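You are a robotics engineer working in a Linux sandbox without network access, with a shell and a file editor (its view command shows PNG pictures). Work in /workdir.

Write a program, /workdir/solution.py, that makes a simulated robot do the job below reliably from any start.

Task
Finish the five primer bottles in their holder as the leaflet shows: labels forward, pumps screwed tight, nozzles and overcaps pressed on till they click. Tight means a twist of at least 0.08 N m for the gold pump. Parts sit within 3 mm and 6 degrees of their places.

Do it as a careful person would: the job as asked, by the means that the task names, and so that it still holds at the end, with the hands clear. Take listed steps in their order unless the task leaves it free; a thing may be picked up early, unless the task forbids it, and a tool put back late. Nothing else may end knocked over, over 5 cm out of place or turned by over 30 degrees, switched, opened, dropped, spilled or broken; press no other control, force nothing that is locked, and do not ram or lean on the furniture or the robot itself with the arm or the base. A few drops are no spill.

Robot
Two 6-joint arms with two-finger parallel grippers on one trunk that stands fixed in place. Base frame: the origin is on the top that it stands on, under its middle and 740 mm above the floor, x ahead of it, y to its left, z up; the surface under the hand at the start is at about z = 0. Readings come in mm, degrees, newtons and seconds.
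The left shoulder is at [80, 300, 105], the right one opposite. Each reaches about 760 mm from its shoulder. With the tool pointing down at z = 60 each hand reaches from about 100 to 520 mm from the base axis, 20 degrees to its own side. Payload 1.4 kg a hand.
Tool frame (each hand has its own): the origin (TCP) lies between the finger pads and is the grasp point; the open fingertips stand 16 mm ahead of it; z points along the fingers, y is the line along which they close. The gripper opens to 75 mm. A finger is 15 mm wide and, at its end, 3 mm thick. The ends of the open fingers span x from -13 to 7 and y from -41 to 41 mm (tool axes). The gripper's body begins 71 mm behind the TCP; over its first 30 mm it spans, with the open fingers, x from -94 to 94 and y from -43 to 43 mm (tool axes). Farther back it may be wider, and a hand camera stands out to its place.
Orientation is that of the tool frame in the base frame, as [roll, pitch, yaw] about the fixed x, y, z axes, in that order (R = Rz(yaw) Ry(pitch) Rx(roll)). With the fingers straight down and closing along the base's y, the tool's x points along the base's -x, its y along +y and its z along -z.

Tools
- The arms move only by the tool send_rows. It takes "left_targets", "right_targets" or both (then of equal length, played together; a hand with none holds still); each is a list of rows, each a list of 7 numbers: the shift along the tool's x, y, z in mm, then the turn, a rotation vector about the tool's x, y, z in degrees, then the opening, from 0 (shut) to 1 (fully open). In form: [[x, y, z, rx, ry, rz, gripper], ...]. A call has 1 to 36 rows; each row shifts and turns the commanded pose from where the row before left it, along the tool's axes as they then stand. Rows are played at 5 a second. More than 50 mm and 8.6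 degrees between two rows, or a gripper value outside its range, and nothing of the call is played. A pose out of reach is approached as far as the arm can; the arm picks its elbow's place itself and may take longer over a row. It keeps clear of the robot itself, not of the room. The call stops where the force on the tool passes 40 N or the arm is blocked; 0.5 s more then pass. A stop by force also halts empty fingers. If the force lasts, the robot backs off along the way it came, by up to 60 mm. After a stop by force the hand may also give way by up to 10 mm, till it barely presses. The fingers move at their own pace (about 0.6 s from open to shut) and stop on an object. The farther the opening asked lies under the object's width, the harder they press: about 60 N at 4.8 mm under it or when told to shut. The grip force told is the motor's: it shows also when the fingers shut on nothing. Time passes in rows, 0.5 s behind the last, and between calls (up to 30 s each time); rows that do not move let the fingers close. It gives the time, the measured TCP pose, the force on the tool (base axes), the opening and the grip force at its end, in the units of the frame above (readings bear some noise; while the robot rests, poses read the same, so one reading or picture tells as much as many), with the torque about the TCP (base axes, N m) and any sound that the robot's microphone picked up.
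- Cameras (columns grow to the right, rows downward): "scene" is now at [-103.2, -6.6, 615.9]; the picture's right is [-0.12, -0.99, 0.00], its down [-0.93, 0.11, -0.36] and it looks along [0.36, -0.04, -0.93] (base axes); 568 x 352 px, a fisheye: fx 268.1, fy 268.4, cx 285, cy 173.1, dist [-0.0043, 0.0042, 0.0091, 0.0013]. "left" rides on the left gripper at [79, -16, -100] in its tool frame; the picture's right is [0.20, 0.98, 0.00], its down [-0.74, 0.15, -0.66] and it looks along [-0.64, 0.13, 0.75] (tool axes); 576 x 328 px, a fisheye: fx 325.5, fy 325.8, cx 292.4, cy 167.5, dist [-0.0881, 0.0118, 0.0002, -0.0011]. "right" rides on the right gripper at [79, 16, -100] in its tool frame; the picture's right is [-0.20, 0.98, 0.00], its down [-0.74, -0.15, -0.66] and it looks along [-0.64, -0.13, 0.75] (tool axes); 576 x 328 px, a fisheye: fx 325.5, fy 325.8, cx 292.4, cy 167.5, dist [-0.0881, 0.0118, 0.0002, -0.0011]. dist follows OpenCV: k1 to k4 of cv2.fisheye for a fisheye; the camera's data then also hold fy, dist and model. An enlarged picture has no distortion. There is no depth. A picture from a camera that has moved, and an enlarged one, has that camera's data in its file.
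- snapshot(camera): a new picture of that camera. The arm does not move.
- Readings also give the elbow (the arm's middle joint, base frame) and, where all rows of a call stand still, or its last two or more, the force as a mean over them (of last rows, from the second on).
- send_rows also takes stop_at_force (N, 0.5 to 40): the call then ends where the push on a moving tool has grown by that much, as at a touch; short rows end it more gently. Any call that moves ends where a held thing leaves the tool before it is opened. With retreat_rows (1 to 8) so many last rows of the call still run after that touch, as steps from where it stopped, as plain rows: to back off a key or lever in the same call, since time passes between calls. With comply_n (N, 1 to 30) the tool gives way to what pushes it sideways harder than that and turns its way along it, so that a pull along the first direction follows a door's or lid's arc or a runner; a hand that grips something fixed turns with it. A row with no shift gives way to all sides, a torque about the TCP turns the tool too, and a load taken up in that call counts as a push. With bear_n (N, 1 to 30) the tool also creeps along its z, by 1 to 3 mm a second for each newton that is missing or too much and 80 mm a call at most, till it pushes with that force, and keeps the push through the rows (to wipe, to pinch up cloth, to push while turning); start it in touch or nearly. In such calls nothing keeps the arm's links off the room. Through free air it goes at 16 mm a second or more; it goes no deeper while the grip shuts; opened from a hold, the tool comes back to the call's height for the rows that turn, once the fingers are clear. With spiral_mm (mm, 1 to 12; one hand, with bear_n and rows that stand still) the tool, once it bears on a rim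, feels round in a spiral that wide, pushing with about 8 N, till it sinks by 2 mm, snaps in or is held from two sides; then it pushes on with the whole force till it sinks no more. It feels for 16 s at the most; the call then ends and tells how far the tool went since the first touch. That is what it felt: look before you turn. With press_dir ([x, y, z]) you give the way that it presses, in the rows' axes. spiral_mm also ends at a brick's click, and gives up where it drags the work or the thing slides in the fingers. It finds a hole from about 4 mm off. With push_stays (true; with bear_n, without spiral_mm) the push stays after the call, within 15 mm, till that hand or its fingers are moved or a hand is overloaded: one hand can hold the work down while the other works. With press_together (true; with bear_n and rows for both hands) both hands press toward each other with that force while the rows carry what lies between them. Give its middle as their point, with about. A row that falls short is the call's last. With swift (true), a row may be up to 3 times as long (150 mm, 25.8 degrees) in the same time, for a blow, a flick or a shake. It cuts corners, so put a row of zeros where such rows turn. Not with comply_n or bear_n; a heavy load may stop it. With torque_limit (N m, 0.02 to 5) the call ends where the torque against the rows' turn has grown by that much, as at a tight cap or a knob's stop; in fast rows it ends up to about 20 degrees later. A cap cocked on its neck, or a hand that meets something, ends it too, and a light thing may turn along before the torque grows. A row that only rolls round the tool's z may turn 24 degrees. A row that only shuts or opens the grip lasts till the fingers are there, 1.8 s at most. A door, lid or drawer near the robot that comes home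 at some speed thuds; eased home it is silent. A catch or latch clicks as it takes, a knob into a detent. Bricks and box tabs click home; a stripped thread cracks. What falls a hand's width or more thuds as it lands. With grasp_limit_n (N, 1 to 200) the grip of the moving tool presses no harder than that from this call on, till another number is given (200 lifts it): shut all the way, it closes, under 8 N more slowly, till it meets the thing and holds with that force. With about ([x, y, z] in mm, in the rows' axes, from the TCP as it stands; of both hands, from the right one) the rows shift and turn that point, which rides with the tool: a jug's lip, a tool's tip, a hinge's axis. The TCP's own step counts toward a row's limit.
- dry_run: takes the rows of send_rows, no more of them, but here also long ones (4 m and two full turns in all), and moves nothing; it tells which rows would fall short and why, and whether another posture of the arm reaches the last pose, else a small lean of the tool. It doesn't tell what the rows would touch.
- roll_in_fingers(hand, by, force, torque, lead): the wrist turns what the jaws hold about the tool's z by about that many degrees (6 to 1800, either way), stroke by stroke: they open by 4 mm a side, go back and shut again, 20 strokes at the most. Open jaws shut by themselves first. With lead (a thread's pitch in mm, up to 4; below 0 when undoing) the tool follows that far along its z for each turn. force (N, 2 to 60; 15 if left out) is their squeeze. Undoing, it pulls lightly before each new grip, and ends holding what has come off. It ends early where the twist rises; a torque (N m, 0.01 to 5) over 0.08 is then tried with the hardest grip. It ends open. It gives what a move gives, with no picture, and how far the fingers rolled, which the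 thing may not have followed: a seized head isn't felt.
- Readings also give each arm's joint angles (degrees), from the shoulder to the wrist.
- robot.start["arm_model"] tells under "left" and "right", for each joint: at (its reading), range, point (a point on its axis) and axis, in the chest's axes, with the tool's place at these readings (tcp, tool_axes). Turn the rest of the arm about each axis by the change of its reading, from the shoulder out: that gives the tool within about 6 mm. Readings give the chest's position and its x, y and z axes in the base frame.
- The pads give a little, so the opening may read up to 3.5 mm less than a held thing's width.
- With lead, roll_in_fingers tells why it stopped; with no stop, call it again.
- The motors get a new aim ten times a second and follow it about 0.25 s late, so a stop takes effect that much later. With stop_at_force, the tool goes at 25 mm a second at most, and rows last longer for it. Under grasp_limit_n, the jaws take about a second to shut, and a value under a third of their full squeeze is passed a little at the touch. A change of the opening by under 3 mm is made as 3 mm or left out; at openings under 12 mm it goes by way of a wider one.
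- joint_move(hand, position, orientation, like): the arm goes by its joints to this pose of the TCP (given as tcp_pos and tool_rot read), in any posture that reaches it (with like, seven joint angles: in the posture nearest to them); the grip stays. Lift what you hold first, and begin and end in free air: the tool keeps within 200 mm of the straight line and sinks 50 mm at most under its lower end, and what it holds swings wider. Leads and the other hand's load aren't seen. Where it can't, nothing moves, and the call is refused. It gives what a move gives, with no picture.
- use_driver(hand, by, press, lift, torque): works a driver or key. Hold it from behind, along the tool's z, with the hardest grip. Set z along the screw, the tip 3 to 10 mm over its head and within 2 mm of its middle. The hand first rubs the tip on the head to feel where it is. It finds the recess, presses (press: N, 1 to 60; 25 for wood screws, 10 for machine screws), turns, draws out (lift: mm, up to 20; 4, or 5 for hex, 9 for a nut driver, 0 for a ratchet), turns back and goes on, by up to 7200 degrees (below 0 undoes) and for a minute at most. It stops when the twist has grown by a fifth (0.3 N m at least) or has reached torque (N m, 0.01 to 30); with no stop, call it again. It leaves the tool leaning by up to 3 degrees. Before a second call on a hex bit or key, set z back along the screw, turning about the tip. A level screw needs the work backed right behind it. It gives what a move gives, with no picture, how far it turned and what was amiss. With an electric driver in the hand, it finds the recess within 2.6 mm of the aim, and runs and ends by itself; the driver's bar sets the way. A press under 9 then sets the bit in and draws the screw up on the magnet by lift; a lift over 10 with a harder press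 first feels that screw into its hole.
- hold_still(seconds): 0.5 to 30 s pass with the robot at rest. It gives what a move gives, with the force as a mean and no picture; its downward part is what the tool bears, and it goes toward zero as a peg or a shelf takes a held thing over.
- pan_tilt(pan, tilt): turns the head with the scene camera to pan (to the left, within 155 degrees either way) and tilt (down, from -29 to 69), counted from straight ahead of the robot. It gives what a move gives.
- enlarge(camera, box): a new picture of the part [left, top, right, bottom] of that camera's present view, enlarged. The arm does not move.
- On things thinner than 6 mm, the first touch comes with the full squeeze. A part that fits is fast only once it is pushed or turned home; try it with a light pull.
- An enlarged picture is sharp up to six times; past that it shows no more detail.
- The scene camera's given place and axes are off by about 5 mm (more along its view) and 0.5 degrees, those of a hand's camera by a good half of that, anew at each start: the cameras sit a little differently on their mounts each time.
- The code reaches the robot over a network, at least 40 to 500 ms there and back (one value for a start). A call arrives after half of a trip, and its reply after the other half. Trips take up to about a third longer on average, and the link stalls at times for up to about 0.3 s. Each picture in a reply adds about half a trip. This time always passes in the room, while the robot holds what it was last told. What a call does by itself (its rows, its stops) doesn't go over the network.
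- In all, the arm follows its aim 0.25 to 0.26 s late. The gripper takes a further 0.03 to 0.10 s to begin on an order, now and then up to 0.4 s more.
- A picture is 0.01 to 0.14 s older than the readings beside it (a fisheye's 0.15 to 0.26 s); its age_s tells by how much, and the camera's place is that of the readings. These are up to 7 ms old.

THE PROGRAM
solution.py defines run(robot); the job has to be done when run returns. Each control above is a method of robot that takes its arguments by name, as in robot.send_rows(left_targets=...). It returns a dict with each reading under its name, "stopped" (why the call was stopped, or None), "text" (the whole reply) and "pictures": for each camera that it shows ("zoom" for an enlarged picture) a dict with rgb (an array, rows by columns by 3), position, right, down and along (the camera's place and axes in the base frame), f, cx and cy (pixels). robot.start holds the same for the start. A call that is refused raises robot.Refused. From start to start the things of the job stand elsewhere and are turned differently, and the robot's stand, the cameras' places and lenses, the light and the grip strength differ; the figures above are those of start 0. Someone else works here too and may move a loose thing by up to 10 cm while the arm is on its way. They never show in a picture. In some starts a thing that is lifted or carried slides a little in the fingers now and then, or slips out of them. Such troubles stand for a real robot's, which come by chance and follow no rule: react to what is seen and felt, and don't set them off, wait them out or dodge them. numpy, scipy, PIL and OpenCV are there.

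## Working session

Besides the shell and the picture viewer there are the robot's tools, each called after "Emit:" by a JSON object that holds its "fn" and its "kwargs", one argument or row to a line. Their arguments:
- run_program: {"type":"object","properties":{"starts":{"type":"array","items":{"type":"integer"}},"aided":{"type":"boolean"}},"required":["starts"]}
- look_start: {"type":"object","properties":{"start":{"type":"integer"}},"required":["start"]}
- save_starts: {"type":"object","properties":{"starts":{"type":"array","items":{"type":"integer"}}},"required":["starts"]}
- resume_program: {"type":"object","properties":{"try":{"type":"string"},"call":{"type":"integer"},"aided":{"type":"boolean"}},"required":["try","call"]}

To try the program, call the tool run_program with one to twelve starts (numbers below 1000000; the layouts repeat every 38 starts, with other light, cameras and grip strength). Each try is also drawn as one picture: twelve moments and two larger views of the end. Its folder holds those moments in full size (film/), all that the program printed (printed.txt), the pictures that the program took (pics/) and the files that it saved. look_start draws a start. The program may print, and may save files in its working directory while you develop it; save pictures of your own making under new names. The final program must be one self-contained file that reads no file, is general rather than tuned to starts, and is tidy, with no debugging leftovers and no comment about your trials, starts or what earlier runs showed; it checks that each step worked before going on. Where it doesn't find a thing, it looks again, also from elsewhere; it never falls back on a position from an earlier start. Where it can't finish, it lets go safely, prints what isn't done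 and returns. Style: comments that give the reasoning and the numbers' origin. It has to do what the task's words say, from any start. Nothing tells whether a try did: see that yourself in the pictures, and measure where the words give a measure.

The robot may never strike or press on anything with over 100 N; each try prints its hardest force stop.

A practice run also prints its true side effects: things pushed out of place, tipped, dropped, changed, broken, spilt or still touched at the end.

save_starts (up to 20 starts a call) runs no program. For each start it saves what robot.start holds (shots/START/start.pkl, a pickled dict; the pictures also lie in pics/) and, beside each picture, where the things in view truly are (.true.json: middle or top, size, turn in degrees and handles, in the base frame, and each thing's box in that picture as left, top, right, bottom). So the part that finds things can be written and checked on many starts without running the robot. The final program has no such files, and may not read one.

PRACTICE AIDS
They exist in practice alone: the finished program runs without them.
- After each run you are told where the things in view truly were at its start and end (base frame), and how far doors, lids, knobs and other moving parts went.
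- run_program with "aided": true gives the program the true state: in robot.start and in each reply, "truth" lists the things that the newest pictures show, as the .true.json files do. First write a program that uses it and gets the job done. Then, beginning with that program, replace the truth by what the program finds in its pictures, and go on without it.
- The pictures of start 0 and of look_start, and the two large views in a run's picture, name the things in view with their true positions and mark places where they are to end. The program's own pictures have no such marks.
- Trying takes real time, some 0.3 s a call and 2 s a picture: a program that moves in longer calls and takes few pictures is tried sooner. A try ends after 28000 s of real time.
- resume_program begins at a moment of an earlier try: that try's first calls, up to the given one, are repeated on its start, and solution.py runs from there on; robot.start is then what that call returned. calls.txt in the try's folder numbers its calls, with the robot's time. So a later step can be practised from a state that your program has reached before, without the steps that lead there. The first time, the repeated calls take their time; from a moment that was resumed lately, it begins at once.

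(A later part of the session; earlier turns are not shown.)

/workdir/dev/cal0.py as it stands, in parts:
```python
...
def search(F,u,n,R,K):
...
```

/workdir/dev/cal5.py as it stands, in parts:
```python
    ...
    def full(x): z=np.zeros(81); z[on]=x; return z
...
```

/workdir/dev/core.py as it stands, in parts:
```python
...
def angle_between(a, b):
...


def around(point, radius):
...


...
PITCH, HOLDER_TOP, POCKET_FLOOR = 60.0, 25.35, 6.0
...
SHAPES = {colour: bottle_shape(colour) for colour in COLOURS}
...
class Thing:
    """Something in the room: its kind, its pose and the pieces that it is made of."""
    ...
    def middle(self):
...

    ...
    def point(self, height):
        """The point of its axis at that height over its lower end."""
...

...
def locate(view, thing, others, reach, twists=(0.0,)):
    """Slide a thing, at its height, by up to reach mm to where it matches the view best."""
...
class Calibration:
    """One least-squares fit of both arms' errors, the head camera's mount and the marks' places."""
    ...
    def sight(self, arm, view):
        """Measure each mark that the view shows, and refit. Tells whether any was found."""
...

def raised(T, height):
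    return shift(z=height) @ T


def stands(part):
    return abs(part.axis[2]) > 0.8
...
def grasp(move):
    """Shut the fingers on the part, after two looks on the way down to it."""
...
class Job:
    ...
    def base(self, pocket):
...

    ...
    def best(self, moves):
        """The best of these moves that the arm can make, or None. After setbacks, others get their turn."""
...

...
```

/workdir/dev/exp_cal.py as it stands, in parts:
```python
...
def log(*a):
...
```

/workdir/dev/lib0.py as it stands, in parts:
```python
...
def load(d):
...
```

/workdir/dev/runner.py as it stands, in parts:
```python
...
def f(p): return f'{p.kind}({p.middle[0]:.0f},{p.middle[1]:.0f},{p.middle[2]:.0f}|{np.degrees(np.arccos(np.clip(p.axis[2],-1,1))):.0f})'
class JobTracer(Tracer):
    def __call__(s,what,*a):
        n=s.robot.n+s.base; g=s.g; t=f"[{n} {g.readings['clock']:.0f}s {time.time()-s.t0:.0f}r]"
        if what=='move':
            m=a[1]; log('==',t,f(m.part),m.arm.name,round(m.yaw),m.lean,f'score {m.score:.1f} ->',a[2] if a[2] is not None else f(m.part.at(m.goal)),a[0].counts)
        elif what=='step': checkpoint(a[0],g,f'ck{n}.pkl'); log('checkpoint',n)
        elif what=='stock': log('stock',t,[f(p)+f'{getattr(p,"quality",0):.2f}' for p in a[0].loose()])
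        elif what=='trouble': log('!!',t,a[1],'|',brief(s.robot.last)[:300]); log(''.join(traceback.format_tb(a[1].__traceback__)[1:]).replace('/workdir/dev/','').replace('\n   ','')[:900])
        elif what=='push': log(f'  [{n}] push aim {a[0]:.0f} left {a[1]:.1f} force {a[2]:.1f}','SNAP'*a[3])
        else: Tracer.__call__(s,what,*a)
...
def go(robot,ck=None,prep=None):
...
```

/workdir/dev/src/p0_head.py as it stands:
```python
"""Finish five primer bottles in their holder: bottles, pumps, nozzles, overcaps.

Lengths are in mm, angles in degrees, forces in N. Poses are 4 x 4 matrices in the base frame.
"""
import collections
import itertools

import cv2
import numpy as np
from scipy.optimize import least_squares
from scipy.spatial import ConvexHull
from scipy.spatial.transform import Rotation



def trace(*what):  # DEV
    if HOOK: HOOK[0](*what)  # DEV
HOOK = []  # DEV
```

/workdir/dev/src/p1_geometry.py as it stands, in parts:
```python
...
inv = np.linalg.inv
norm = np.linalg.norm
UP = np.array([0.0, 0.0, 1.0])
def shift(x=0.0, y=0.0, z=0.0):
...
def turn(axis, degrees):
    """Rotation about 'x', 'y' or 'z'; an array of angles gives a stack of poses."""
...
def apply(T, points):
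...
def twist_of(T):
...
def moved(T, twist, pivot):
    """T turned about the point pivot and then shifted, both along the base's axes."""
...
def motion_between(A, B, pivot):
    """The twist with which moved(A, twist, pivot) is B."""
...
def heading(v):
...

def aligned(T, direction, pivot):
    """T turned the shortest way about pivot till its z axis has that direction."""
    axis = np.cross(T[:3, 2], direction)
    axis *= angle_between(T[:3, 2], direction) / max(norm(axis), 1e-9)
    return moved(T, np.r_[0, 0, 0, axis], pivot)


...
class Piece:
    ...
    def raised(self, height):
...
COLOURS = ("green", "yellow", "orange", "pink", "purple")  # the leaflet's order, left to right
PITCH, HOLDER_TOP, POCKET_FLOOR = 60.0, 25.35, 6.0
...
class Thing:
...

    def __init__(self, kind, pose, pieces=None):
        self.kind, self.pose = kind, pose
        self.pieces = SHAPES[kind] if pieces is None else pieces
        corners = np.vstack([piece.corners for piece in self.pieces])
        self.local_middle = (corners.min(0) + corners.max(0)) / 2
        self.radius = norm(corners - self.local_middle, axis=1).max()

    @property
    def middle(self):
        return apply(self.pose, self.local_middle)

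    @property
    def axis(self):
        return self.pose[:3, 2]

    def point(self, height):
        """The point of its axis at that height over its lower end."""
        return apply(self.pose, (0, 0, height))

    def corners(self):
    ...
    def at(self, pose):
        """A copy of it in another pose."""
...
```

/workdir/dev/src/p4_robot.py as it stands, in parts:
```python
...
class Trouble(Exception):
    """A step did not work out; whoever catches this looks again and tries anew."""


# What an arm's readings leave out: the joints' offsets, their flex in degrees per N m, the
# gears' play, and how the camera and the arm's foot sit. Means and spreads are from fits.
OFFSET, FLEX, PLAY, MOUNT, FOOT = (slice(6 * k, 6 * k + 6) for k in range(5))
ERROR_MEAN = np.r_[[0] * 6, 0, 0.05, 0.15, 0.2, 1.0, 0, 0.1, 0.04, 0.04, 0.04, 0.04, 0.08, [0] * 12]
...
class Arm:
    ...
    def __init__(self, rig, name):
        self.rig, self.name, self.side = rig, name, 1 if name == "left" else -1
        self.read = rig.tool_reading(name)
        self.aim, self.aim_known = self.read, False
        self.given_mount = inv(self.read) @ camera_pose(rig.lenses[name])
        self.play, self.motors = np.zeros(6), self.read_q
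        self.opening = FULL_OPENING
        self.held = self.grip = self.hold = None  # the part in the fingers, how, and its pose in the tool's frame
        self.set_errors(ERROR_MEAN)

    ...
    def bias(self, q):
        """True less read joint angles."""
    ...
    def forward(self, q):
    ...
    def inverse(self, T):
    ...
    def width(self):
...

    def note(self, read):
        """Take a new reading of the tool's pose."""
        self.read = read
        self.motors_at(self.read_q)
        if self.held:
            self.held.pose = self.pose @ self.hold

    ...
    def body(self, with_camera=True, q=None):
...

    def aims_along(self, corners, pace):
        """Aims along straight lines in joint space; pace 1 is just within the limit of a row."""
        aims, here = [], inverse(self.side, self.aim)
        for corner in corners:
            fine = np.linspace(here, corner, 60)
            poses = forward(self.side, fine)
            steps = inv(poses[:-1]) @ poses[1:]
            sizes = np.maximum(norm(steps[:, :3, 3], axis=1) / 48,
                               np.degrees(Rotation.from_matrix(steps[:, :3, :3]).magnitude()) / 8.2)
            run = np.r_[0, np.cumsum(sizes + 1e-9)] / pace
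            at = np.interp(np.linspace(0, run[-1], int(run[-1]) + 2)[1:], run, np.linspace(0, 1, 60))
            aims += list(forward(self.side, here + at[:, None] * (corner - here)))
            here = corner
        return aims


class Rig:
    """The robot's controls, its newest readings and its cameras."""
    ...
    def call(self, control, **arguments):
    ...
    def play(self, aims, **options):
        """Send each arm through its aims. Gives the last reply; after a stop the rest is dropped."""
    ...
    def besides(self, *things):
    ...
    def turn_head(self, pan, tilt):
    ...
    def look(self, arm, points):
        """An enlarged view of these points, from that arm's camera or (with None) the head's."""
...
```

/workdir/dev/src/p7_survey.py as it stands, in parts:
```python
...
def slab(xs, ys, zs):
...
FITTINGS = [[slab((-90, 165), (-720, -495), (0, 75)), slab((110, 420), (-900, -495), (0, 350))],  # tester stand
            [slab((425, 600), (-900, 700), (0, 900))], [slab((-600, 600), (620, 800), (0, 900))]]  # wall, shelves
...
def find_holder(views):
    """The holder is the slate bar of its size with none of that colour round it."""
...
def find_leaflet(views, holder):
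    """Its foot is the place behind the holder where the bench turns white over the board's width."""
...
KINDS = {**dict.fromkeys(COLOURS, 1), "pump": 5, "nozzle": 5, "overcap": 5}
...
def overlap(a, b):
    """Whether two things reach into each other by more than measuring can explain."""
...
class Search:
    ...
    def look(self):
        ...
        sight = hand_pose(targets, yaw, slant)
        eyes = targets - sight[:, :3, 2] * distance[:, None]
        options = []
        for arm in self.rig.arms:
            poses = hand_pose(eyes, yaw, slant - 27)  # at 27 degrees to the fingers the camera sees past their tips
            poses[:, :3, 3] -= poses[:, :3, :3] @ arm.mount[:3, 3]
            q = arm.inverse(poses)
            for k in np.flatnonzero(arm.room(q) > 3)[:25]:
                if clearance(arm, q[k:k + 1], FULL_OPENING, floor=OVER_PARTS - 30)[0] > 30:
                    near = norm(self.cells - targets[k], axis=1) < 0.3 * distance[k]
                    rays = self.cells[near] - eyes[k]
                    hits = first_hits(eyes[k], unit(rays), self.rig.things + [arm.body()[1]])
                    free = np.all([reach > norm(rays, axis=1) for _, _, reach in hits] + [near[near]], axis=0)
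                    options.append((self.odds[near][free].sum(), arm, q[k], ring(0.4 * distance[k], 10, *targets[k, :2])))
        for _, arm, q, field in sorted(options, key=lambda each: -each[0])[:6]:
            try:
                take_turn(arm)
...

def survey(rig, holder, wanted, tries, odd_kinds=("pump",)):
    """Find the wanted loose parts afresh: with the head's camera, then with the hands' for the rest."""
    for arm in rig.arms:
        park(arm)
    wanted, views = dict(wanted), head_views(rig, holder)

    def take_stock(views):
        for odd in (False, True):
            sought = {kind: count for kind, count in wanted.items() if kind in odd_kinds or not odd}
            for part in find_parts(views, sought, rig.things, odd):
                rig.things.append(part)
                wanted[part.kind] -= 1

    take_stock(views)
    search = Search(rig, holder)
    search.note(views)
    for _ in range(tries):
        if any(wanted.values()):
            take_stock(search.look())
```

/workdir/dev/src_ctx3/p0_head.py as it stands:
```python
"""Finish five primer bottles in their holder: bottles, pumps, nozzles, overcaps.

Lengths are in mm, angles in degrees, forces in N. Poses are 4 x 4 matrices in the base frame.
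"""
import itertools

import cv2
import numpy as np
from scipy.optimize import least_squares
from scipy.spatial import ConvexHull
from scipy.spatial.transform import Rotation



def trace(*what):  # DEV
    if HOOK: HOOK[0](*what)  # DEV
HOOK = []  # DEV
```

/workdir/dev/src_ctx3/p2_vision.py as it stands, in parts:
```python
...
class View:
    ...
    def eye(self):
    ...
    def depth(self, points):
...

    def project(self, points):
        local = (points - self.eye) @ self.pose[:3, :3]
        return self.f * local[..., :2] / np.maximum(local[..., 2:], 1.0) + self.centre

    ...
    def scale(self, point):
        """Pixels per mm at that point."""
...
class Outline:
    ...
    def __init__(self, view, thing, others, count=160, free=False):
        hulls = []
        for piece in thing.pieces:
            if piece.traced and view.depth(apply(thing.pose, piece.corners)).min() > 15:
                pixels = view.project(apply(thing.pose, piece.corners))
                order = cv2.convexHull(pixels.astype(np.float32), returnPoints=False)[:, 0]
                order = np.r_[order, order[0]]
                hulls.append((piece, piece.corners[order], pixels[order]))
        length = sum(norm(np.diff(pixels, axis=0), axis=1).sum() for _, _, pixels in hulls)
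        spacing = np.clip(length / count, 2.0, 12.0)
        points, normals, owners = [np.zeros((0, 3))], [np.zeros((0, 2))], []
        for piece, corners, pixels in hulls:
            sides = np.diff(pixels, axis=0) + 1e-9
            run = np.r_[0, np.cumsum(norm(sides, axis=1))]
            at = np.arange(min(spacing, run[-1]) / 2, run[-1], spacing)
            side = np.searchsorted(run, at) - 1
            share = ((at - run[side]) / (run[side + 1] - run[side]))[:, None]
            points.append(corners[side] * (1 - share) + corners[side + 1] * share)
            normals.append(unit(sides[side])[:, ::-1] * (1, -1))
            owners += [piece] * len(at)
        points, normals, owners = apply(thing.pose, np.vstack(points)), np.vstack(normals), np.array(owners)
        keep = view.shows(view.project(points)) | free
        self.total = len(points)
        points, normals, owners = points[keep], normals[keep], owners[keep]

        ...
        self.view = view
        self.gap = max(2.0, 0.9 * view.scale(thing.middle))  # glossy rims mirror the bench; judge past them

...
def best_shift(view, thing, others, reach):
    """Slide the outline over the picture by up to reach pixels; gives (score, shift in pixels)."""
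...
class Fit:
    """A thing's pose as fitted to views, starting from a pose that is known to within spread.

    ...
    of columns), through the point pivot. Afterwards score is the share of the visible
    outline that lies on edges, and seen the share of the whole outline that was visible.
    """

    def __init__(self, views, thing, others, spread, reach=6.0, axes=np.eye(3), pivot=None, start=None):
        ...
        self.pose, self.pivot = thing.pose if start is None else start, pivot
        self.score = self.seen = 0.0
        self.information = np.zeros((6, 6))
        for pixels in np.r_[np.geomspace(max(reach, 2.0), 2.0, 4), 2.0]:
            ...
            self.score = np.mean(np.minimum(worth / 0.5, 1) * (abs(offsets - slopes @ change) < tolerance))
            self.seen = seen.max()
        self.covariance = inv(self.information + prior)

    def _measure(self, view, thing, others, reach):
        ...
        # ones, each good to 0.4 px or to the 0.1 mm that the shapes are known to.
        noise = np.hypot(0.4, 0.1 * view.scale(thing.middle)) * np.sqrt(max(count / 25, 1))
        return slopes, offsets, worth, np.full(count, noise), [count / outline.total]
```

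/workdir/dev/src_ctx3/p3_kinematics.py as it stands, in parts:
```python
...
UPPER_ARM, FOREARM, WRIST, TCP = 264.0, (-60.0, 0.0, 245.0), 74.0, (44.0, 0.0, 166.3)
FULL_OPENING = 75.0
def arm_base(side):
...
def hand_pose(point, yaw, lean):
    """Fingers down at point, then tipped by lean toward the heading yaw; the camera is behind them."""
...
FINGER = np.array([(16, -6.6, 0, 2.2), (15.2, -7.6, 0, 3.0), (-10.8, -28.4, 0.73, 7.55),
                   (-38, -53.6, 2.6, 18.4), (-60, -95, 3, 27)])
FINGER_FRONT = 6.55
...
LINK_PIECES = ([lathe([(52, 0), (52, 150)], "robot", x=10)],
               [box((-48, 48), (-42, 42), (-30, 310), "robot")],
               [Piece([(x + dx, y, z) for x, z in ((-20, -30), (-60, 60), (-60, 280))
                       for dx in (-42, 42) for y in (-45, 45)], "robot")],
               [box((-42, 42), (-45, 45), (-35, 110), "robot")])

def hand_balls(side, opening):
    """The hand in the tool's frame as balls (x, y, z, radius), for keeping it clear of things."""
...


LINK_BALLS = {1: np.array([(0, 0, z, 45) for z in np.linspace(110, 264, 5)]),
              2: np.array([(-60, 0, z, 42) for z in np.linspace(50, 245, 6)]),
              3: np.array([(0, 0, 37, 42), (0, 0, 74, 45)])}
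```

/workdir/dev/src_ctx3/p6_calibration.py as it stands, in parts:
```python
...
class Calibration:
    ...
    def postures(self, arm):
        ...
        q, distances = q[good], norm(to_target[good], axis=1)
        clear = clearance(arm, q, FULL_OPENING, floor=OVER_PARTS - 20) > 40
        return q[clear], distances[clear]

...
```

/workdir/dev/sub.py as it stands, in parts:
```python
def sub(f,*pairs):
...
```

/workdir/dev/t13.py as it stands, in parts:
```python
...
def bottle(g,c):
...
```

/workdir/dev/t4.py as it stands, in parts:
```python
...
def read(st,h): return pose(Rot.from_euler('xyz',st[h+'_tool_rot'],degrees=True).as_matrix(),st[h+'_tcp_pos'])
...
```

```bash
cd /workdir/dev; cp -r src src_ctx4
cat > src/p5_motion.py <<'E'


# ======================================================================================
# Keeping clear, and getting about
# ======================================================================================

PARKED = np.array([-10, -45, 95, 45, 90, 0.0])  # drawn back and up, out of the head camera's view
OVER_PARTS = 95.0                               # no loose part stands as high as this
FAR = 45.0                                      # gaps wider than this are all the same


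def gaps(centres, radii, things):
    """For each set of balls, its least distance from things (FAR at most)."""
    least = np.full(centres.shape[:-1], FAR)
    radii = np.broadcast_to(radii, least.shape)
    low, high = centres.reshape(-1, 3).min(0), centres.reshape(-1, 3).max(0)
    for thing in things:
        reach = thing.radius + FAR
        if norm(thing.middle - np.clip(thing.middle, low, high)) < reach + radii.max():
            near = ((centres - thing.middle) ** 2).sum(-1) < (reach + radii) ** 2
            if near.any():
                least[near] = np.minimum(least[near], thing.distance(centres[near]) - radii[near])
    return least.min(-1)


def carried_points(arm):
    return apply(arm.hold, arm.held.skin) if arm.held else np.zeros((0, 3))


def clearance(arm, q, opening, carried=(), without=(), other_q=PARKED):
    """How far the arm, with the points that it carries, stays from everything at each of the joint angles q."""
    frames, balls = arm.frames(q), hand_balls(arm.side, opening)
    tool = frames[-1] @ shift(*TCP)
    hand = apply(tool, balls[:, :3])
    links = [apply(frames[k], each[:, :3]) for k, each in LINK_BALLS.items()]
    centres = np.concatenate([hand, *links, apply(tool, np.reshape(carried, (-1, 3)))], -2)
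    radii = np.concatenate([balls[:, 3], *(each[:, 3] for each in LINK_BALLS.values()), np.zeros(len(carried))])
    things = arm.rig.besides(arm.held, *without)
    robot = [part for other in arm.rig.arms if other is not arm for part in other.body(q=other_q)]
    robot += [thing for thing in things if thing.kind == "pole"]
    to_robot = [gaps(centres, radii, robot)]
    to_robot += [(LINK_PIECES[k][0].distance(apply(inv(frames[k]), hand)) - balls[:, 3]).min(-1) for k in (0, 1)]
    # The controller has the last word near the robot itself, and may refuse from 30 mm on.
    to_robot = np.interp(np.min(to_robot, axis=0), (-40, -4, 30, FAR), (-40, 0, 11, FAR))
    # The bench's height is known far better than any thing's place, so the fingertips need less of a gap.
    to_bench = ((hand[..., 2] - balls[:, 3]) * np.where(balls[:, 2] > -15, 5.0, 1.3)).min(-1)
    return np.min([gaps(centres, radii, [thing for thing in things if thing not in robot]), to_robot, to_bench], axis=0)


def lowest(arm, q, carried=()):
    """The height of the lowest point of the hand and of what it carries."""
    balls = np.vstack([hand_balls(arm.side, arm.opening), *(np.r_[point, 0] for point in carried)])
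    return (apply(arm.forward(q), balls[:, :3])[..., 2] - balls[:, 3]).min(-1)


def reachable(arm, T):
    """Joint angles for T, with the hand tipped outward as far as its wrist needs for that."""
    out = heading(T[:3, 3] - arm_base(arm.side))
    tips = turn("z", out) @ turn("y", -np.arange(0, 90, 1.0)) @ turn("z", -out)
    q = arm.inverse(shift(*T[:3, 3]) @ tips @ shift(*-T[:3, 3]) @ T)
    possible = arm.room(q) > 1
    if not possible.any():
        raise Trouble(f"the {arm.name} arm does not reach there")
    return q[possible.argmax()]


def way_up(arm, q, margin):
    """Postures straight up from q, till the hand is clear of everything or would draw nearer to something."""
    path, carried = [q], carried_points(arm)
    with contextlib.suppress(Trouble):
        for height in range(15, 151, 15):
            path.append(reachable(arm, raised(arm.forward(q), height)))
    path = np.array(path)
    gap = np.minimum(clearance(arm, path, arm.opening, carried, other_q=None), margin)
    enough = (gap == margin) & (lowest(arm, path, carried) > OVER_PARTS)
    enough[:-1] |= gap[1:] < np.maximum.accumulate(gap)[:-1] - 2.5
    enough[-1] = True
    return list(path[:enough.argmax() + 1])


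def routes(arm, goal, margin):
    """Clear ways in joint space, as lists of corners: up, across (over raised postures if need be) and down."""
    def tucked(q, share):
        return q + share * (np.r_[q[0], -15, 75, 70, 90, q[5]] - q)

    def is_clear(corners):
        if len(corners) > 2 and arm.room(np.array(corners[1:-1])).min() < 1:
            return False
        path = np.vstack([np.linspace(a, b, int(abs(b - a).max() / 2.5) + 2) for a, b in zip(corners, corners[1:])])
        run = np.r_[0, np.cumsum(norm(np.diff(arm.forward(path)[:, :3, 3], axis=0), axis=1))]

        def keeps(gap, wanted, slope):
            # Next to its ends the way may be as tight as these are, and has to open up from there.
            ends = np.minimum(gap[0] + slope * run, gap[-1] + slope * (run[-1] - run))
            return (gap >= np.minimum(wanted, ends - 2.5)).all()

        return (keeps(lowest(arm, path, carried), OVER_PARTS - 10, 0.5)
                and keeps(clearance(arm, path, arm.opening, carried, other_q=None), margin, 0.06))

    dice, carried = np.random.default_rng(0), carried_points(arm)
    up, down = way_up(arm, arm.q, margin), way_up(arm, goal, margin)[::-1]
    for attempt in range(40):
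        out, back = (up, down) if attempt < 9 or attempt % 2 else (up[:1], down[-1:])
        a, b, share = out[-1], back[0], (0.15, 0.35, 0.65, 1.0)[(attempt - 1) // 2 % 4]
        if attempt < 9:
            across = [tucked((a + b) / 2, share)] if attempt % 2 else [tucked(a, share), tucked(b, share)] * (attempt > 0)
        else:
            across = [tucked(q, dice.uniform(0.1, 1)) + dice.normal(0, (15, 10, 10, 10, 15, 15)) for q in (a, b)]
        if is_clear([a, *across, b]):
            yield [*out[1:], *across, *back]


def follow(arm, corners, rest=1):
    """Go through these true joint angles, then stand still for rest rows."""
    aims = arm.aims_along([q - arm.bias(q) for q in corners])
    if arm.rig.play({arm: aims + aims[-1:] * rest})["stopped"]:
        raise Trouble(f"the {arm.name} arm was stopped on its way")


def objection(arm, corners):
    """What the controller has against going through these joint angles, or None."""
    aims = arm.aims_along([q - arm.bias(q) for q in corners])
    aims = [arm.aim] + aims[::-(len(aims) // 36 + 1)][::-1]
    rows = [[*map(float, twist_of(inv(a) @ b)), arm.opening / FULL_OPENING] for a, b in zip(aims, aims[1:])]
    text = arm.rig.call("dry_run", **{arm.name + "_targets": rows})["text"]
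    return text if "fall short" in text else None


def find_aim(arm):
    """Rows count from the commanded pose, which is not told; a joint move of no length fixes it."""
    if not arm.aim_known:
        angles = Rotation.from_matrix(arm.read[:3, :3]).as_euler("xyz", degrees=True)
        arm.aim = arm.read
        with contextlib.suppress(Trouble):
            reply = arm.rig.call("joint_move", hand=arm.name, position=arm.read[:3, 3].tolist(),
                                 orientation=angles.tolist())
            arm.aim_known = not reply["stopped"]


def travel(arm, goal, margin=20.0, onward=()):
    """Go to these joint angles through free air, provided that the tool can go on through the poses onward."""
    find_aim(arm)
    for way in itertools.islice(routes(arm, goal, margin), 5):
        text = objection(arm, way + [arm.inverse(T) for T in onward])
        if text is None:
            follow(arm, way)
            return
        if "no clear posture" in text:
            break
    raise NoWay(f"there is no clear way for the {arm.name} arm")


def aims_for(arm, poses):
    """Aims for these poses of the tool, with the lead over the readings that the joints last needed.

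    So those that have no need to move stay where friction holds them.
    """
    path = arm.inverse(np.array(poses))
    if arm.room(path).min() < -1:
        raise Trouble(f"the {arm.name} arm cannot go straight there")
    return [forward(arm.side, q - arm.bias(q) + arm.lead) for q in path]


def line(start, end, stride):
    """Poses from start to end, no more than stride mm and 5 degrees apart."""
    twist = motion_between(start, end, start[:3, 3])
    count = int(max(norm(twist[:3]) / stride, norm(twist[3:]) / 5)) + 1
    return [moved(start, twist * k / count, start[:3, 3]) for k in range(1, count + 1)]


def go_through(arm, poses):
    aims = aims_for(arm, poses)
    if arm.rig.play({arm: aims + aims[-1:]})["stopped"]:
        raise Trouble(f"the {arm.name} hand was stopped")


def steer(arm, T, tolerance, point=(0, 0, 8), stride=14.0):
    """Bring the tool straight to T, till that point of it is within tolerance; height counts half.

    The joints trail their aim by some millimetres, so this is corrected after each stride.
    Friction makes a correction land about 0.5 mm off at random, so the last may take a few.
    """
    find_aim(arm)
    lag = (arm.aim - arm.read)[:3, 3]
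    for goal in line(arm.pose, T, stride) + [None] * 5:
        arm.lead = inverse(arm.side, arm.aim) - arm.read_q
        miss = motion_between(arm.pose, T, apply(arm.pose, point))
        if norm(miss[:3] * (1, 1, 0.5)) < tolerance and norm(miss[3:]) < 0.8:
            break
        if goal is None:  # a full correction tends to overshoot
            goal = moved(arm.pose, 0.85 * miss, apply(arm.pose, point))
        go_through(arm, line(arm.pose, goal, 8.0))
        trace("lag", norm((arm.aim - arm.read)[:3, 3] - lag))
        if norm((arm.aim - arm.read)[:3, 3] - lag) > 13:  # the arm gives about 1 mm to a newton
            raise Trouble(f"the {arm.name} hand has met something")
    arm.lead = inverse(arm.side, arm.aim) - arm.read_q


def relax(arm):
    """Take back whatever the arm presses with."""
    find_aim(arm)
    aims = arm.aims_along([arm.read_q + arm.lead])
    arm.rig.play({arm: aims + aims[-1:]})


def rise(arm, height):
    """Go straight up; the hand tips outward if its wrist needs that."""
    find_aim(arm)
    heights = np.linspace(0, height, int(height / 10) + 2)[1:]
    go_through(arm, [arm.forward(reachable(arm, raised(arm.pose, each))) for each in heights])


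def set_opening(arm, opening, **options):
    arm.opening = opening
    return arm.rig.play({arm: [arm.aim] * 2}, **options)


def park(arm):
    if not arm.parked:
        travel(arm, PARKED)


def take_turn(arm):
    """Only one arm works at a time; the other draws back."""
    for other in arm.rig.arms:
        if other is not arm:
            park(other)
E
cat > src/p8_grasps.py <<'E'


# ======================================================================================
# Choosing how to take a part and where to put it
# ======================================================================================

class Grip:
    """One way of holding a kind of part."""

    def __init__(self, width, height, depth, squeeze):
        self.width = width      # across the place where it is held
        self.height = height    # of that place over the part's lower end
        self.depth = depth      # of that place along the tool's z; the fingertips end at 16
        self.squeeze = squeeze  # the pads' friction is about 0.7, so they pass on 1.4 times this
        self.opening = width + 11


# A part is fitted with its first grip; a pump whose collar is hemmed in can be moved by its body or tube.
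GRIPS = {colour: [Grip(34.0, 47.0, 5.0, 30.0)] for colour in COLOURS}
GRIPS["pump"] = [Grip(25.0, 61.0, 8.5, 30.0), Grip(9.2, 43.0, 11.0, 20.0),
                 Grip(3.6, 24.0, 11.0, 20.0), Grip(3.6, 8.0, 11.0, 20.0)]
GRIPS["nozzle"] = [Grip(15.9, 8.0, 10.0, 25.0)]
GRIPS["overcap"] = [Grip(25.4, 19.0, 8.0, 20.0)]
# How far each part goes straight down from where it first meets what takes it.
STROKES = {**dict.fromkeys(COLOURS, HOLDER_TOP - POCKET_FLOOR), "pump": 60.1, "nozzle": 8.2, "overcap": 22.8}
HOVER = 52.0  # so far back along the fingers, their tips are clear of any part and the camera has it in view

# With that arm and grip, take part so that it has the pose hold in the tool's frame, and bring it to
# goal: its seat at pocket or, if that is None, another place on the bench.
Move = collections.namedtuple("Move", "score arm part grip hold goal pocket")


def stands(part):
    return abs(part.axis[2]) > 0.8


def drawn_back(T, distance):
    return T @ shift(z=-distance)


def hand_gaps(arm, poses, opening, thing):
    balls = hand_balls(arm.side, opening)
    return gaps(apply(poses, balls[:, :3]), balls[:, 3], [thing])


def rate(arm, stations, opening, without=(), carried=()):
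    """How good each way of the tool is; stations holds a stack of poses for each stage of these ways.

    The score is about the least room on the way, in mm or in degrees of a joint, and 12 at the
    most. Below 0 the way won't do.
    """
    q = arm.inverse(np.array(stations))
    room = arm.room(q).min(0)
    gap = np.where(room > 2, FAR, -99.0)
    for stage in q:
        alive = gap > -3
        if alive.any():
            gap[alive] = np.minimum(gap[alive], clearance(arm, stage[alive], opening, carried, without))
    return np.minimum(np.minimum(gap - 1.5, room + 2), 9.0) + np.minimum(gap, 15) / 8 + np.minimum(room, 20) / 18 - 0.2


def rate_grasps(arm, part, grip, poses, without=()):
    """The hand comes along its fingers, and lifts straight up."""
    stations = [poses, drawn_back(poses, 20), drawn_back(poses, HOVER), raised(poses, 30)]
    return rate(arm, stations, grip.opening, [part, *without])


def grasps(arm, part, grip, without=()):
    """The arm's possible grasps of the part, as lists of (score, hold) in which the part leans alike in the fingers."""
    if part.kind in COLOURS:
        spins = np.arange(0, 360, 90)
    else:
        spins = heading(part.pose[2, :3]) + np.arange(0, 360, 12)
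    turns, leans = (each.ravel() for each in np.meshgrid(np.arange(len(spins)), np.arange(-180, 180, 7.5)))
    poses = drawn_back(part.pose @ hand_pose((0, 0, grip.height), spins[turns], leans), grip.depth)
    slant = np.degrees(np.arccos(np.clip(-poses[:, 2, 2], -1, 1)))
    bank = np.degrees(np.arcsin(np.clip(abs(poses[:, 2, 1]), 0, 1)))
    # Where the fingertips would come too near to what the part rests on, slide them up between the pads.
    tips = [(x, y * (grip.opening / 2 + 2.5), 16) for x in (FINGER_FRONT, FINGER[1, 1]) for y in (1, -1)]
    ground = part.corners()[:, 2].min()
    lack = np.maximum((2.2 if ground < 4 else ground + 3.2) - apply(poses, tips)[..., 2].min(-1), 0)
    upward = UP - poses[:, :3, 1] * poses[:, 2:3, 1]
    poses[:, :3, 3] += upward * (lack / np.maximum(upward[:, 2], 0.1))[:, None]
    chosen = np.flatnonzero((slant < 54) & (bank < 40) & (lack < 3.6) & (arm.room(arm.inverse(poses)) > 2))
    if not len(chosen):
        return []
    poses = poses[chosen]
    fits = hand_gaps(arm, poses, grip.width, part) > -1.2
    for distance in (0, 12, 24, 38):
        fits &= hand_gaps(arm, drawn_back(poses, distance), grip.opening, part) > 2.5
    chosen, poses, groups = chosen[fits], poses[fits], collections.defaultdict(list)
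    for k, pose, score in zip(chosen, poses, rate_grasps(arm, part, grip, poses, without)):
        if score > 0:
            awkward = 0.015 * slant[k] + 0.03 * bank[k] + 0.5 * GRIPS[part.kind].index(grip)
            groups[leans[k], turns[k] % 2 * (part.kind in COLOURS)].append(
                (score * (1 - awkward / 12), inv(pose) @ part.pose))
    return [sorted(group, key=lambda each: -each[0]) for group in groups.values()]


def ease(arms, part, without=()):
    """The score of the part's best grasp."""
    return max((group[0][0] for arm in arms for grip in GRIPS[part.kind]
                for group in grasps(arm, part, grip, without)), default=0.0)


def jointly(*scores):
    """A move is as good as its worst stage; the others only tell equals apart."""
    return 0.9 * min(scores) + 0.1 * np.mean(scores)


def seatings(arm, part, hold, seat, base, without=()):
    """The poses that are as good as seat for the part, and the score of bringing it there, held so."""
    goals = seat @ turn("z", np.arange(0, 360, 180 if part.kind in COLOURS else 10))
    poses, stroke, grip = goals @ inv(hold), STROKES[part.kind], GRIPS[part.kind][0]
    stations = [raised(poses, height) for height in (0, stroke / 2 + 5, stroke + 14)]
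    scores = rate(arm, stations, grip.opening, [part, *without] + [base] * (base.kind == "stack"))
    return goals, np.where(hand_gaps(arm, poses, grip.width, base) > 0.5, scores, -99)


def direct_moves(arms, part, seat, base, pocket, known, without=()):
    """All moves that bring the part to its seat in one go; known keeps what has been worked out already."""
    moves, grip = [], GRIPS[part.kind][0]
    for arm in arms:
        if (arm, part) not in known:
            known[arm, part] = grasps(arm, part, grip, without)
        for group in known[arm, part]:
            hold = group[0][1]
            key = (arm, pocket, *np.round(hold[:3, 2], 2), round(abs(hold[1, 0])) * (part.kind in COLOURS))
            if key not in known:
                known[key] = seatings(arm, part, hold, seat, base, without)[1].max()
            moves += [Move(jointly(score, known[key]), arm, part, grip, hold, seat, pocket)
                      for score, hold in group if known[key] > 0]
    return moves


def free_spots(rig, part):
    """A few roomy places on the bench that both arms reach, none of them where the part is now."""
    cells = np.array([(x, y, 12.0) for x in range(150, 451, 15) for y in range(-300, 301, 15)])
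    room = np.min([thing.distance(cells) * (0.6 if thing.kind == "holder" else 1) for thing in rig.things], axis=0)
    worth, spots = np.minimum(room, 65) - 0.07 * norm(cells[:, :2] - (230, 0), axis=1), []
    while len(spots) < 7:
        spots.append(cells[worth.argmax()])
        worth[norm(cells - spots[-1], axis=1) < 55] = -np.inf
    return np.array(spots)


def rests(arm, part, grip, hold, spots):
    """Poses in which the arm can put the part, held so, down at one of these spots: (score, pose)."""
    upright = np.degrees(np.arctan2(-hold[0, 2], -hold[2, 2]))  # the hand's lean at which it stands
    points, yaws, found = apply(hold, part.skin), np.tile(np.arange(0, 360, 20), len(spots)), []
    for tilt in (90, -90) if part.kind == "pump" else (0, 90, -90):
        wanted = (upright + tilt + 180) % 360 - 180
        # Near the bench the hand cannot lean far; a part that is let go 20 degrees short topples the rest.
        for lean in {wanted, np.clip(wanted, -35, 35)} if abs(wanted) < 58 else ():
            poses = hand_pose(np.zeros(3), yaws, np.full(len(yaws), lean))
            poses[:, :2, 3] = np.repeat(spots, 18, axis=0)[:, :2] - apply(poses @ hold, [part.local_middle])[:, 0, :2]
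            poses[:, 2, 3] = -apply(poses[0], points)[:, 2].min()
            scores = rate(arm, [poses, raised(poses, 35)], grip.opening, [part], points)
            scores *= (1 - 0.012 * abs(wanted - lean)) * (0.5 if tilt and part.kind != "pump" else 1)
            found += [(scores[k], poses[k] @ hold) for k in np.flatnonzero(scores > 0)]
    return found


def relay_moves(arms, part):
    """The best moves that put the part down at a free spot, from where it may be easier to take."""
    options = [(group, arm, grip) for arm in arms for grip in GRIPS[part.kind] for group in grasps(arm, part, grip)]
    options.sort(key=lambda option: -option[0][0][0])
    moves, spots = [], free_spots(arms[0].rig, part)
    for arm in arms:
        for group, _, grip in [option for option in options if option[1] is arm][:14]:
            for placing, pose in rests(arm, part, grip, group[0][1], spots):
                tool = pose @ inv(group[0][1])
                moves += [Move(jointly(score, placing), arm, part, grip, hold, tool @ hold, None)
                          for score, hold in group[:3]]
    return moves


def come_to_rest(part, pose):
    """The part as it will stand or lie once it is let go in that pose."""
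    axis = pose[:3, 2] * ((0, 0, 1) if abs(pose[2, 2]) > 0.8 else (1, 1, 0))
    resting = part.at(aligned(pose, axis, apply(pose, part.local_middle)))
    return resting.at(raised(resting.pose, -resting.corners()[:, 2].min()))
E
python - <<'E'
from sub import sub
sub('p0_head.py','import collections\n','import collections\nimport contextlib\nimport functools\n')
sub('p1_geometry.py','''def aligned(T''','''def raised(T, height):
    return shift(z=height) @ T


def aligned(T''','''        self.radius = norm(corners - self.local_middle, axis=1).max()
''','''        self.radius = norm(corners - self.local_middle, axis=1).max()
        self.skin = np.vstack([piece.corners[::5 if piece.round else 2] for piece in self.pieces if piece.solid])
''')
sub('p3_kinematics.py','def hand_balls(','@functools.lru_cache(maxsize=64)\ndef hand_balls(')
sub('p4_robot.py','''looks again and tries anew."""
''','''looks again and tries anew."""


class NoWay(Trouble):
    """The arm cannot get there, and has not moved."""
''','''        self.play, self.motors = np.zeros(6), self.read_q
''','''        self.play, self.motors = np.zeros(6), self.read_q
        self.lead = np.zeros(6)  # of the joints' aim over their readings, as last seen in free air
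''','''    def note(self, read):''','''    @property
    def parked(self):
        return abs(self.read_q - PARKED).max() < 12

    def note(self, read):''','def aims_along(self, corners, pace):','def aims_along(self, corners):','; pace 1 is just within the limit of a row.',', each step just within the limit of a row.','np.cumsum(sizes + 1e-9)] / pace','np.cumsum(sizes + 1e-9)]')
sub('p6_calibration.py','clear = clearance(arm, q, FULL_OPENING, floor=OVER_PARTS - 20) > 40','clear = (clearance(arm, q, FULL_OPENING) > 40) & (lowest(arm, q) > OVER_PARTS + 20)')
sub('p7_survey.py','if clearance(arm, q[k:k + 1], FULL_OPENING, floor=OVER_PARTS - 30)[0] > 30:','if lowest(arm, q[k]) > OVER_PARTS and clearance(arm, q[k:k + 1], FULL_OPENING)[0] > 30:')
E
```

```text
(no output)
```

```bash
cd /workdir/dev; cat > src/p9_handling.py <<'E'


# ======================================================================================
# Taking a part and putting it down
# ======================================================================================

def look_at(arm, point, radius=62.0):
    """A close view; a field of this size is still sharp, yet does not resolve the glossy rims."""
    return arm.rig.look(arm, around(point, radius))


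def measure(view, thing, others, reach, spread, twists=(0.0,), pivot=None):
    """A thing's pose in a view, if it lies within reach mm of where it was thought to be."""
    starts = (thing.pose, locate(view, thing, others, reach, twists))
    fit = max((Fit([view], thing, others, spread, reach=7, pivot=pivot, start=start) for start in starts),
              key=lambda each: each.score)
    trace("measure", view, thing, fit, others)
    if fit.score < 0.55 or fit.count < 25 or fit.seen < 0.2 * (thing.kind in KINDS):
        raise Trouble(f"the {thing.kind} is not where it should be")
    return fit.pose


def measure_base(view, base, others, pivot):
    """Where the holder or a bottle in it seems to be; if it shows too little, the calibration has to do."""
    try:
        return measure(view, base, others, 4, (2, 2, 1, 0.3, 0.3, 0.7), pivot=pivot)
    except Trouble:
        return base.pose


def remeasure(view, part, others, reach):
    """Measure a loose part anew. The bench fixes its height and tilt."""
    twists = (0, -7, 7) if part.kind in COLOURS or not stands(part) else (0,)
    on_bench = part.corners()[:, 2].min() < 4 and not 0.1 < abs(part.axis[2]) < 0.99
    rest = (0.7, 0.4, 0.4) if on_bench else (3, 4, 4)
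    part.pose = measure(view, part, others, reach, (reach, reach, *rest, 8), twists)


def inspect(arm, part):
    """Measure the part with the hand's camera, and also those that the fingers have to pass."""
    view = look_at(arm, part.middle, 74)
    remeasure(view, part, arm.rig.besides(part), 12.0)
    for other in arm.rig.besides(part):
        if other.kind in KINDS and other.distance(apply(part.pose, part.skin)).min() < 35:
            with contextlib.suppress(Trouble):
                remeasure(view, other, arm.rig.besides(other), 4.0)


def measure_hold(arm, view):
    """Measure how the held part sits. The pads centre it and keep it square to them, but it may slide."""
    part, axes = arm.held, arm.pose[:3, :3]
    pivot, others, fits = part.point(arm.grip.height), arm.rig.besides(part), []
    for tilts, reach, spread in (((0,), 3, (1.5, 0.3, 1.5, 0.7, 3, 1.5)),
                                 (range(-24, 25, 8), 12, (6, 0.3, 6, 0.7, 12, 1.5))):
        starts = [(0.0, part.pose)]
        for tilt in tilts:
            guess = part.at(moved(part.pose, np.r_[0, 0, 0, tilt * axes[:, 1]], pivot))
            score, pixels = best_shift(view, guess, others, reach * view.scale(pivot))
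            starts.append((score, shift(*view.pose[:3, :2] @ pixels / view.scale(pivot)) @ guess.pose))
        fits += [Fit([view], part, others, spread, reach=7, axes=axes, pivot=pivot, start=start)
                 for _, start in sorted(starts, key=lambda each: -each[0])[:3]]
        # The wide search may find something by chance, so it has to match clearly better.
        fit = max(fits, key=lambda each: each.score - 0.1 * (fits.index(each) > 1))
        if fit.score > 0.72:
            break
    trace("hold", view, part, fit, others)
    if fit.score < 0.5:
        raise Trouble(f"the {part.kind} is not in the fingers as it should be")
    part.pose, arm.hold = fit.pose, inv(arm.pose) @ fit.pose


def holds(arm, grip):
    """The pads give a little, so the opening reads up to 3.5 mm less than the part's width."""
    return max(grip.width - 4.5, 1.0) < arm.width < grip.width + 1.5


def approach(moves):
    """Bring the hand before the part for the first of these moves that the arm can make. Gives that, or None."""
    failed = collections.defaultdict(list)
    for move in moves:
        arm, T = move.arm, move.part.pose @ inv(move.hold)
        if len(failed[arm]) < 25 and not any(abs(arm.inverse(T) - q).max() < 9 for q in failed[arm]):
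            take_turn(arm)
            arm.opening = move.grip.opening
            try:
                travel(arm, arm.inverse(drawn_back(T, HOVER)), onward=[drawn_back(T, -3)])
                return move
            except NoWay:
                failed[arm].append(arm.inverse(T))
    return None


def grasp(move):
    """Go in from before the part, and shut the fingers on it."""
    arm, part, grip = move.arm, move.part, move.grip
    T = part.pose @ inv(move.hold)
    steer(arm, drawn_back(T, 35), 1.5)
    steer(arm, T, 0.8)
    set_opening(arm, 0.0, grasp_limit_n=grip.squeeze)
    trace("gripped", arm)
    if not holds(arm, grip):
        raise Trouble(f"the fingers did not get hold of the {part.kind}")
    hold = inv(arm.pose) @ part.pose
    hold[1, 3] -= apply(hold, (0, 0, grip.height))[1]
    arm.held, arm.grip, arm.hold = part, grip, aligned(hold, hold[:3, 2] * (1, 0, 1), apply(hold, (0, 0, grip.height)))


def pick(move):
    arm, part = move.arm, move.part
    believed = part.middle
    inspect(arm, part)
    if norm(part.middle - believed) > 6:
        steer(arm, drawn_back(part.pose @ inv(move.hold), HOVER), 3.0)
        inspect(arm, part)
    if rate_grasps(arm, part, move.grip, (part.pose @ inv(move.hold))[None])[0] < -1:
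        raise Trouble(f"there is no room for the fingers at the {part.kind}")
    grasp(move)
    rise(arm, 30)
    measure_hold(arm, look_at(arm, part.middle))


def let_go(arm, height):
    """Open a little and draw back straight up."""
    opening, arm.held = min(arm.width + 12, FULL_OPENING), None
    set_opening(arm, opening)
    rise(arm, height)


def bring(arm, goals, height):
    """Carry the held part to that height over the first of these goals that the arm can get to."""
    for goal in goals[:12]:
        T = goal @ inv(arm.hold)
        with contextlib.suppress(NoWay):
            travel(arm, reachable(arm, raised(T, height)), margin=15.0, onward=[raised(T, -3)])
            return goal
    raise Trouble(f"the {arm.held.kind} cannot be brought there as it is held")


def put_down(arm, wished=()):
    """Put the held part on the bench: in the wished pose if there is one, else wherever there is room."""
    part = arm.held
    others = sorted(rests(arm, part, arm.grip, arm.hold, free_spots(arm.rig, part)), key=lambda each: -each[0])
    T = bring(arm, [*wished, *(pose for _, pose in others)], 35) @ inv(arm.hold)
    measure_hold(arm, look_at(arm, part.middle))
    T = raised(T, max(-apply(T @ arm.hold, part.skin)[:, 2].min(), 2 - lowest(arm, arm.inverse(T))))
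    steer(arm, raised(T, 5), 1.5)
    go_through(arm, line(arm.pose, raised(T, -1), 3.0))
    let_go(arm, 35)
    part.pose = come_to_rest(part, part.pose).pose


# ======================================================================================
# Fitting the parts
# ======================================================================================

# The height of each part's lower end over the bottle's, once it is home; measured in pictures.
SEATS = {"pump": 9.2, "nozzle": 87.0, "overcap": 78.2}
PUMP_LOOSE, THREAD_PITCH = 15.7, 3.2  # an unscrewed pump rests on the thread, two turns higher


def stack_pieces(colour, count):
    """What shows of a bottle and the parts on it; count is 1 for the bare bottle."""
    body, neck, mouth, *labels = SHAPES[colour]
    collar, step, stem, _, _, nozzle, overcap = (
        piece.raised(height) for kind, height in SEATS.items() for piece in SHAPES[kind])
    return [body, *labels] + ([neck, mouth], [collar, step, stem], [collar, step, nozzle], [collar, overcap])[count - 1]


def carry_over(arm, base, seat):
    """Carry the held part to just above its seat on base. Gives the seat, turned as suits the arm best."""
    goals, scores = seatings(arm, arm.held, arm.hold, seat, base)
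    order = np.argsort(-scores)
    return bring(arm, goals[order[scores[order] > -1]], STROKES[arm.held.kind] + 16)


def line_up(arm, base, seat):
    """Bring the held part just over where it meets base. Gives the tool's pose that seats it.

    Both are measured in one picture, so that what is left of the arm's errors drops out.
    """
    part, stroke = arm.held, STROKES[arm.held.kind]
    entry = apply(seat, (0, 0, stroke))
    steer(arm, raised(seat @ inv(arm.hold), stroke + 13), 4.0)
    view = look_at(arm, (entry + part.middle) / 2, 55 + part.radius * 0.8)
    measure_hold(arm, view)
    T = measure_base(view, base, arm.rig.besides(base), entry) @ inv(base.pose) @ seat @ inv(arm.hold)
    steer(arm, raised(T, stroke + 4), 1.0 if part.kind == "pump" else 0.6, point=arm.hold[:3, 3])
    return T


def height_left(arm, T):
    """How far the held part is from where the tool's pose T would put it."""
    return (arm.pose @ arm.hold)[2, 3] - (T @ arm.hold)[2, 3]


def push_down(arm, T, overshoot):
    """Push the held part toward the tool's pose T, aiming at most so far past it. Tells whether it got there.

    The arm gives by 1 to 3 mm for each newton, so the overshoot sets the force. A snap ends the push.
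    """
    snaps, start = arm.rig.snaps, height_left(arm, T)
    heights = np.linspace(start, -overshoot, int((start + overshoot) / 3.5) + 2)[1:]
    for some in np.array_split(heights, max(len(heights) // 3, 1)):
        reply = arm.rig.play({arm: aims_for(arm, [raised(T, height) for height in some])})
        force, left = reply[arm.name + "_ft_force"][2], height_left(arm, T)
        trace("push", some[-1], left, force, arm.rig.snaps - snaps)
        on_rim = left > 5 and left - some[-1] > min(overshoot + 4, 18)
        if arm.rig.snaps > snaps or reply["stopped"] or force > 30 or on_rim or left < -6:
            break
    relax(arm)
    return arm.rig.snaps > snaps or abs(left) < 3.5 and (overshoot < 10 or force > 22)


def insert(arm, base, seat):
    """Lower the held bottle or pump into base till it rests there, and let go."""
    part = arm.held
    for _ in range(4):
        T = line_up(arm, base, seat)
        with contextlib.suppress(Blocked):
            if part.kind == "pump":  # the thin tube finds its way, but the collar has little play
                steer(arm, raised(T, 14), 0.9, point=apply(arm.hold, (0, 0, 52)))
            if push_down(arm, T, 6.0):
                let_go(arm, 30)
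                part.pose = seat
                return
        relax(arm)
    raise Trouble(f"the {part.kind} does not go in")


def press(arm, T):
    """Press the held nozzle or overcap toward T; it snaps at 10 to 13 N. Tells whether it is home.

    Once it has entered it is let go in any case: drawn back, it would take the bottle along.
    """
    part = arm.held
    try:
        return push_down(arm, T, 80.0)
    finally:
        if height_left(arm, T) < STROKES[part.kind] - 3:
            let_go(arm, 25)


def press_on(arm, base, seat):
    kind = arm.held.kind
    for _ in range(4):
        if press(arm, line_up(arm, base, seat)):
            return
        if not arm.held:
            break
    raise Trouble(f"the {kind} did not snap on")


def measure_seated(arm, part, base):
    """Look at a part that should be on its seat; gives its pose there, and base's, as they seem to the arm."""
    pivot = part.point(GRIPS[part.kind][0].height)
    view = look_at(arm, pivot, 75)
    base = base.at(measure_base(view, base, arm.rig.besides(base), pivot)), base
    others = arm.rig.besides(part, base[1]) + [base[0]]
    error = base[0].pose @ inv(base[1].pose)
    return measure(view, part.at(error @ part.pose), others, 8, (0.7, 0.7, 6, 2, 2, 3), pivot=pivot), error


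class Screwing:
    """Screws a pump down from above, stroke by stroke.

    The fingers stand 44 mm off the wrist's axis, so the whole arm has to go round with them.
    """

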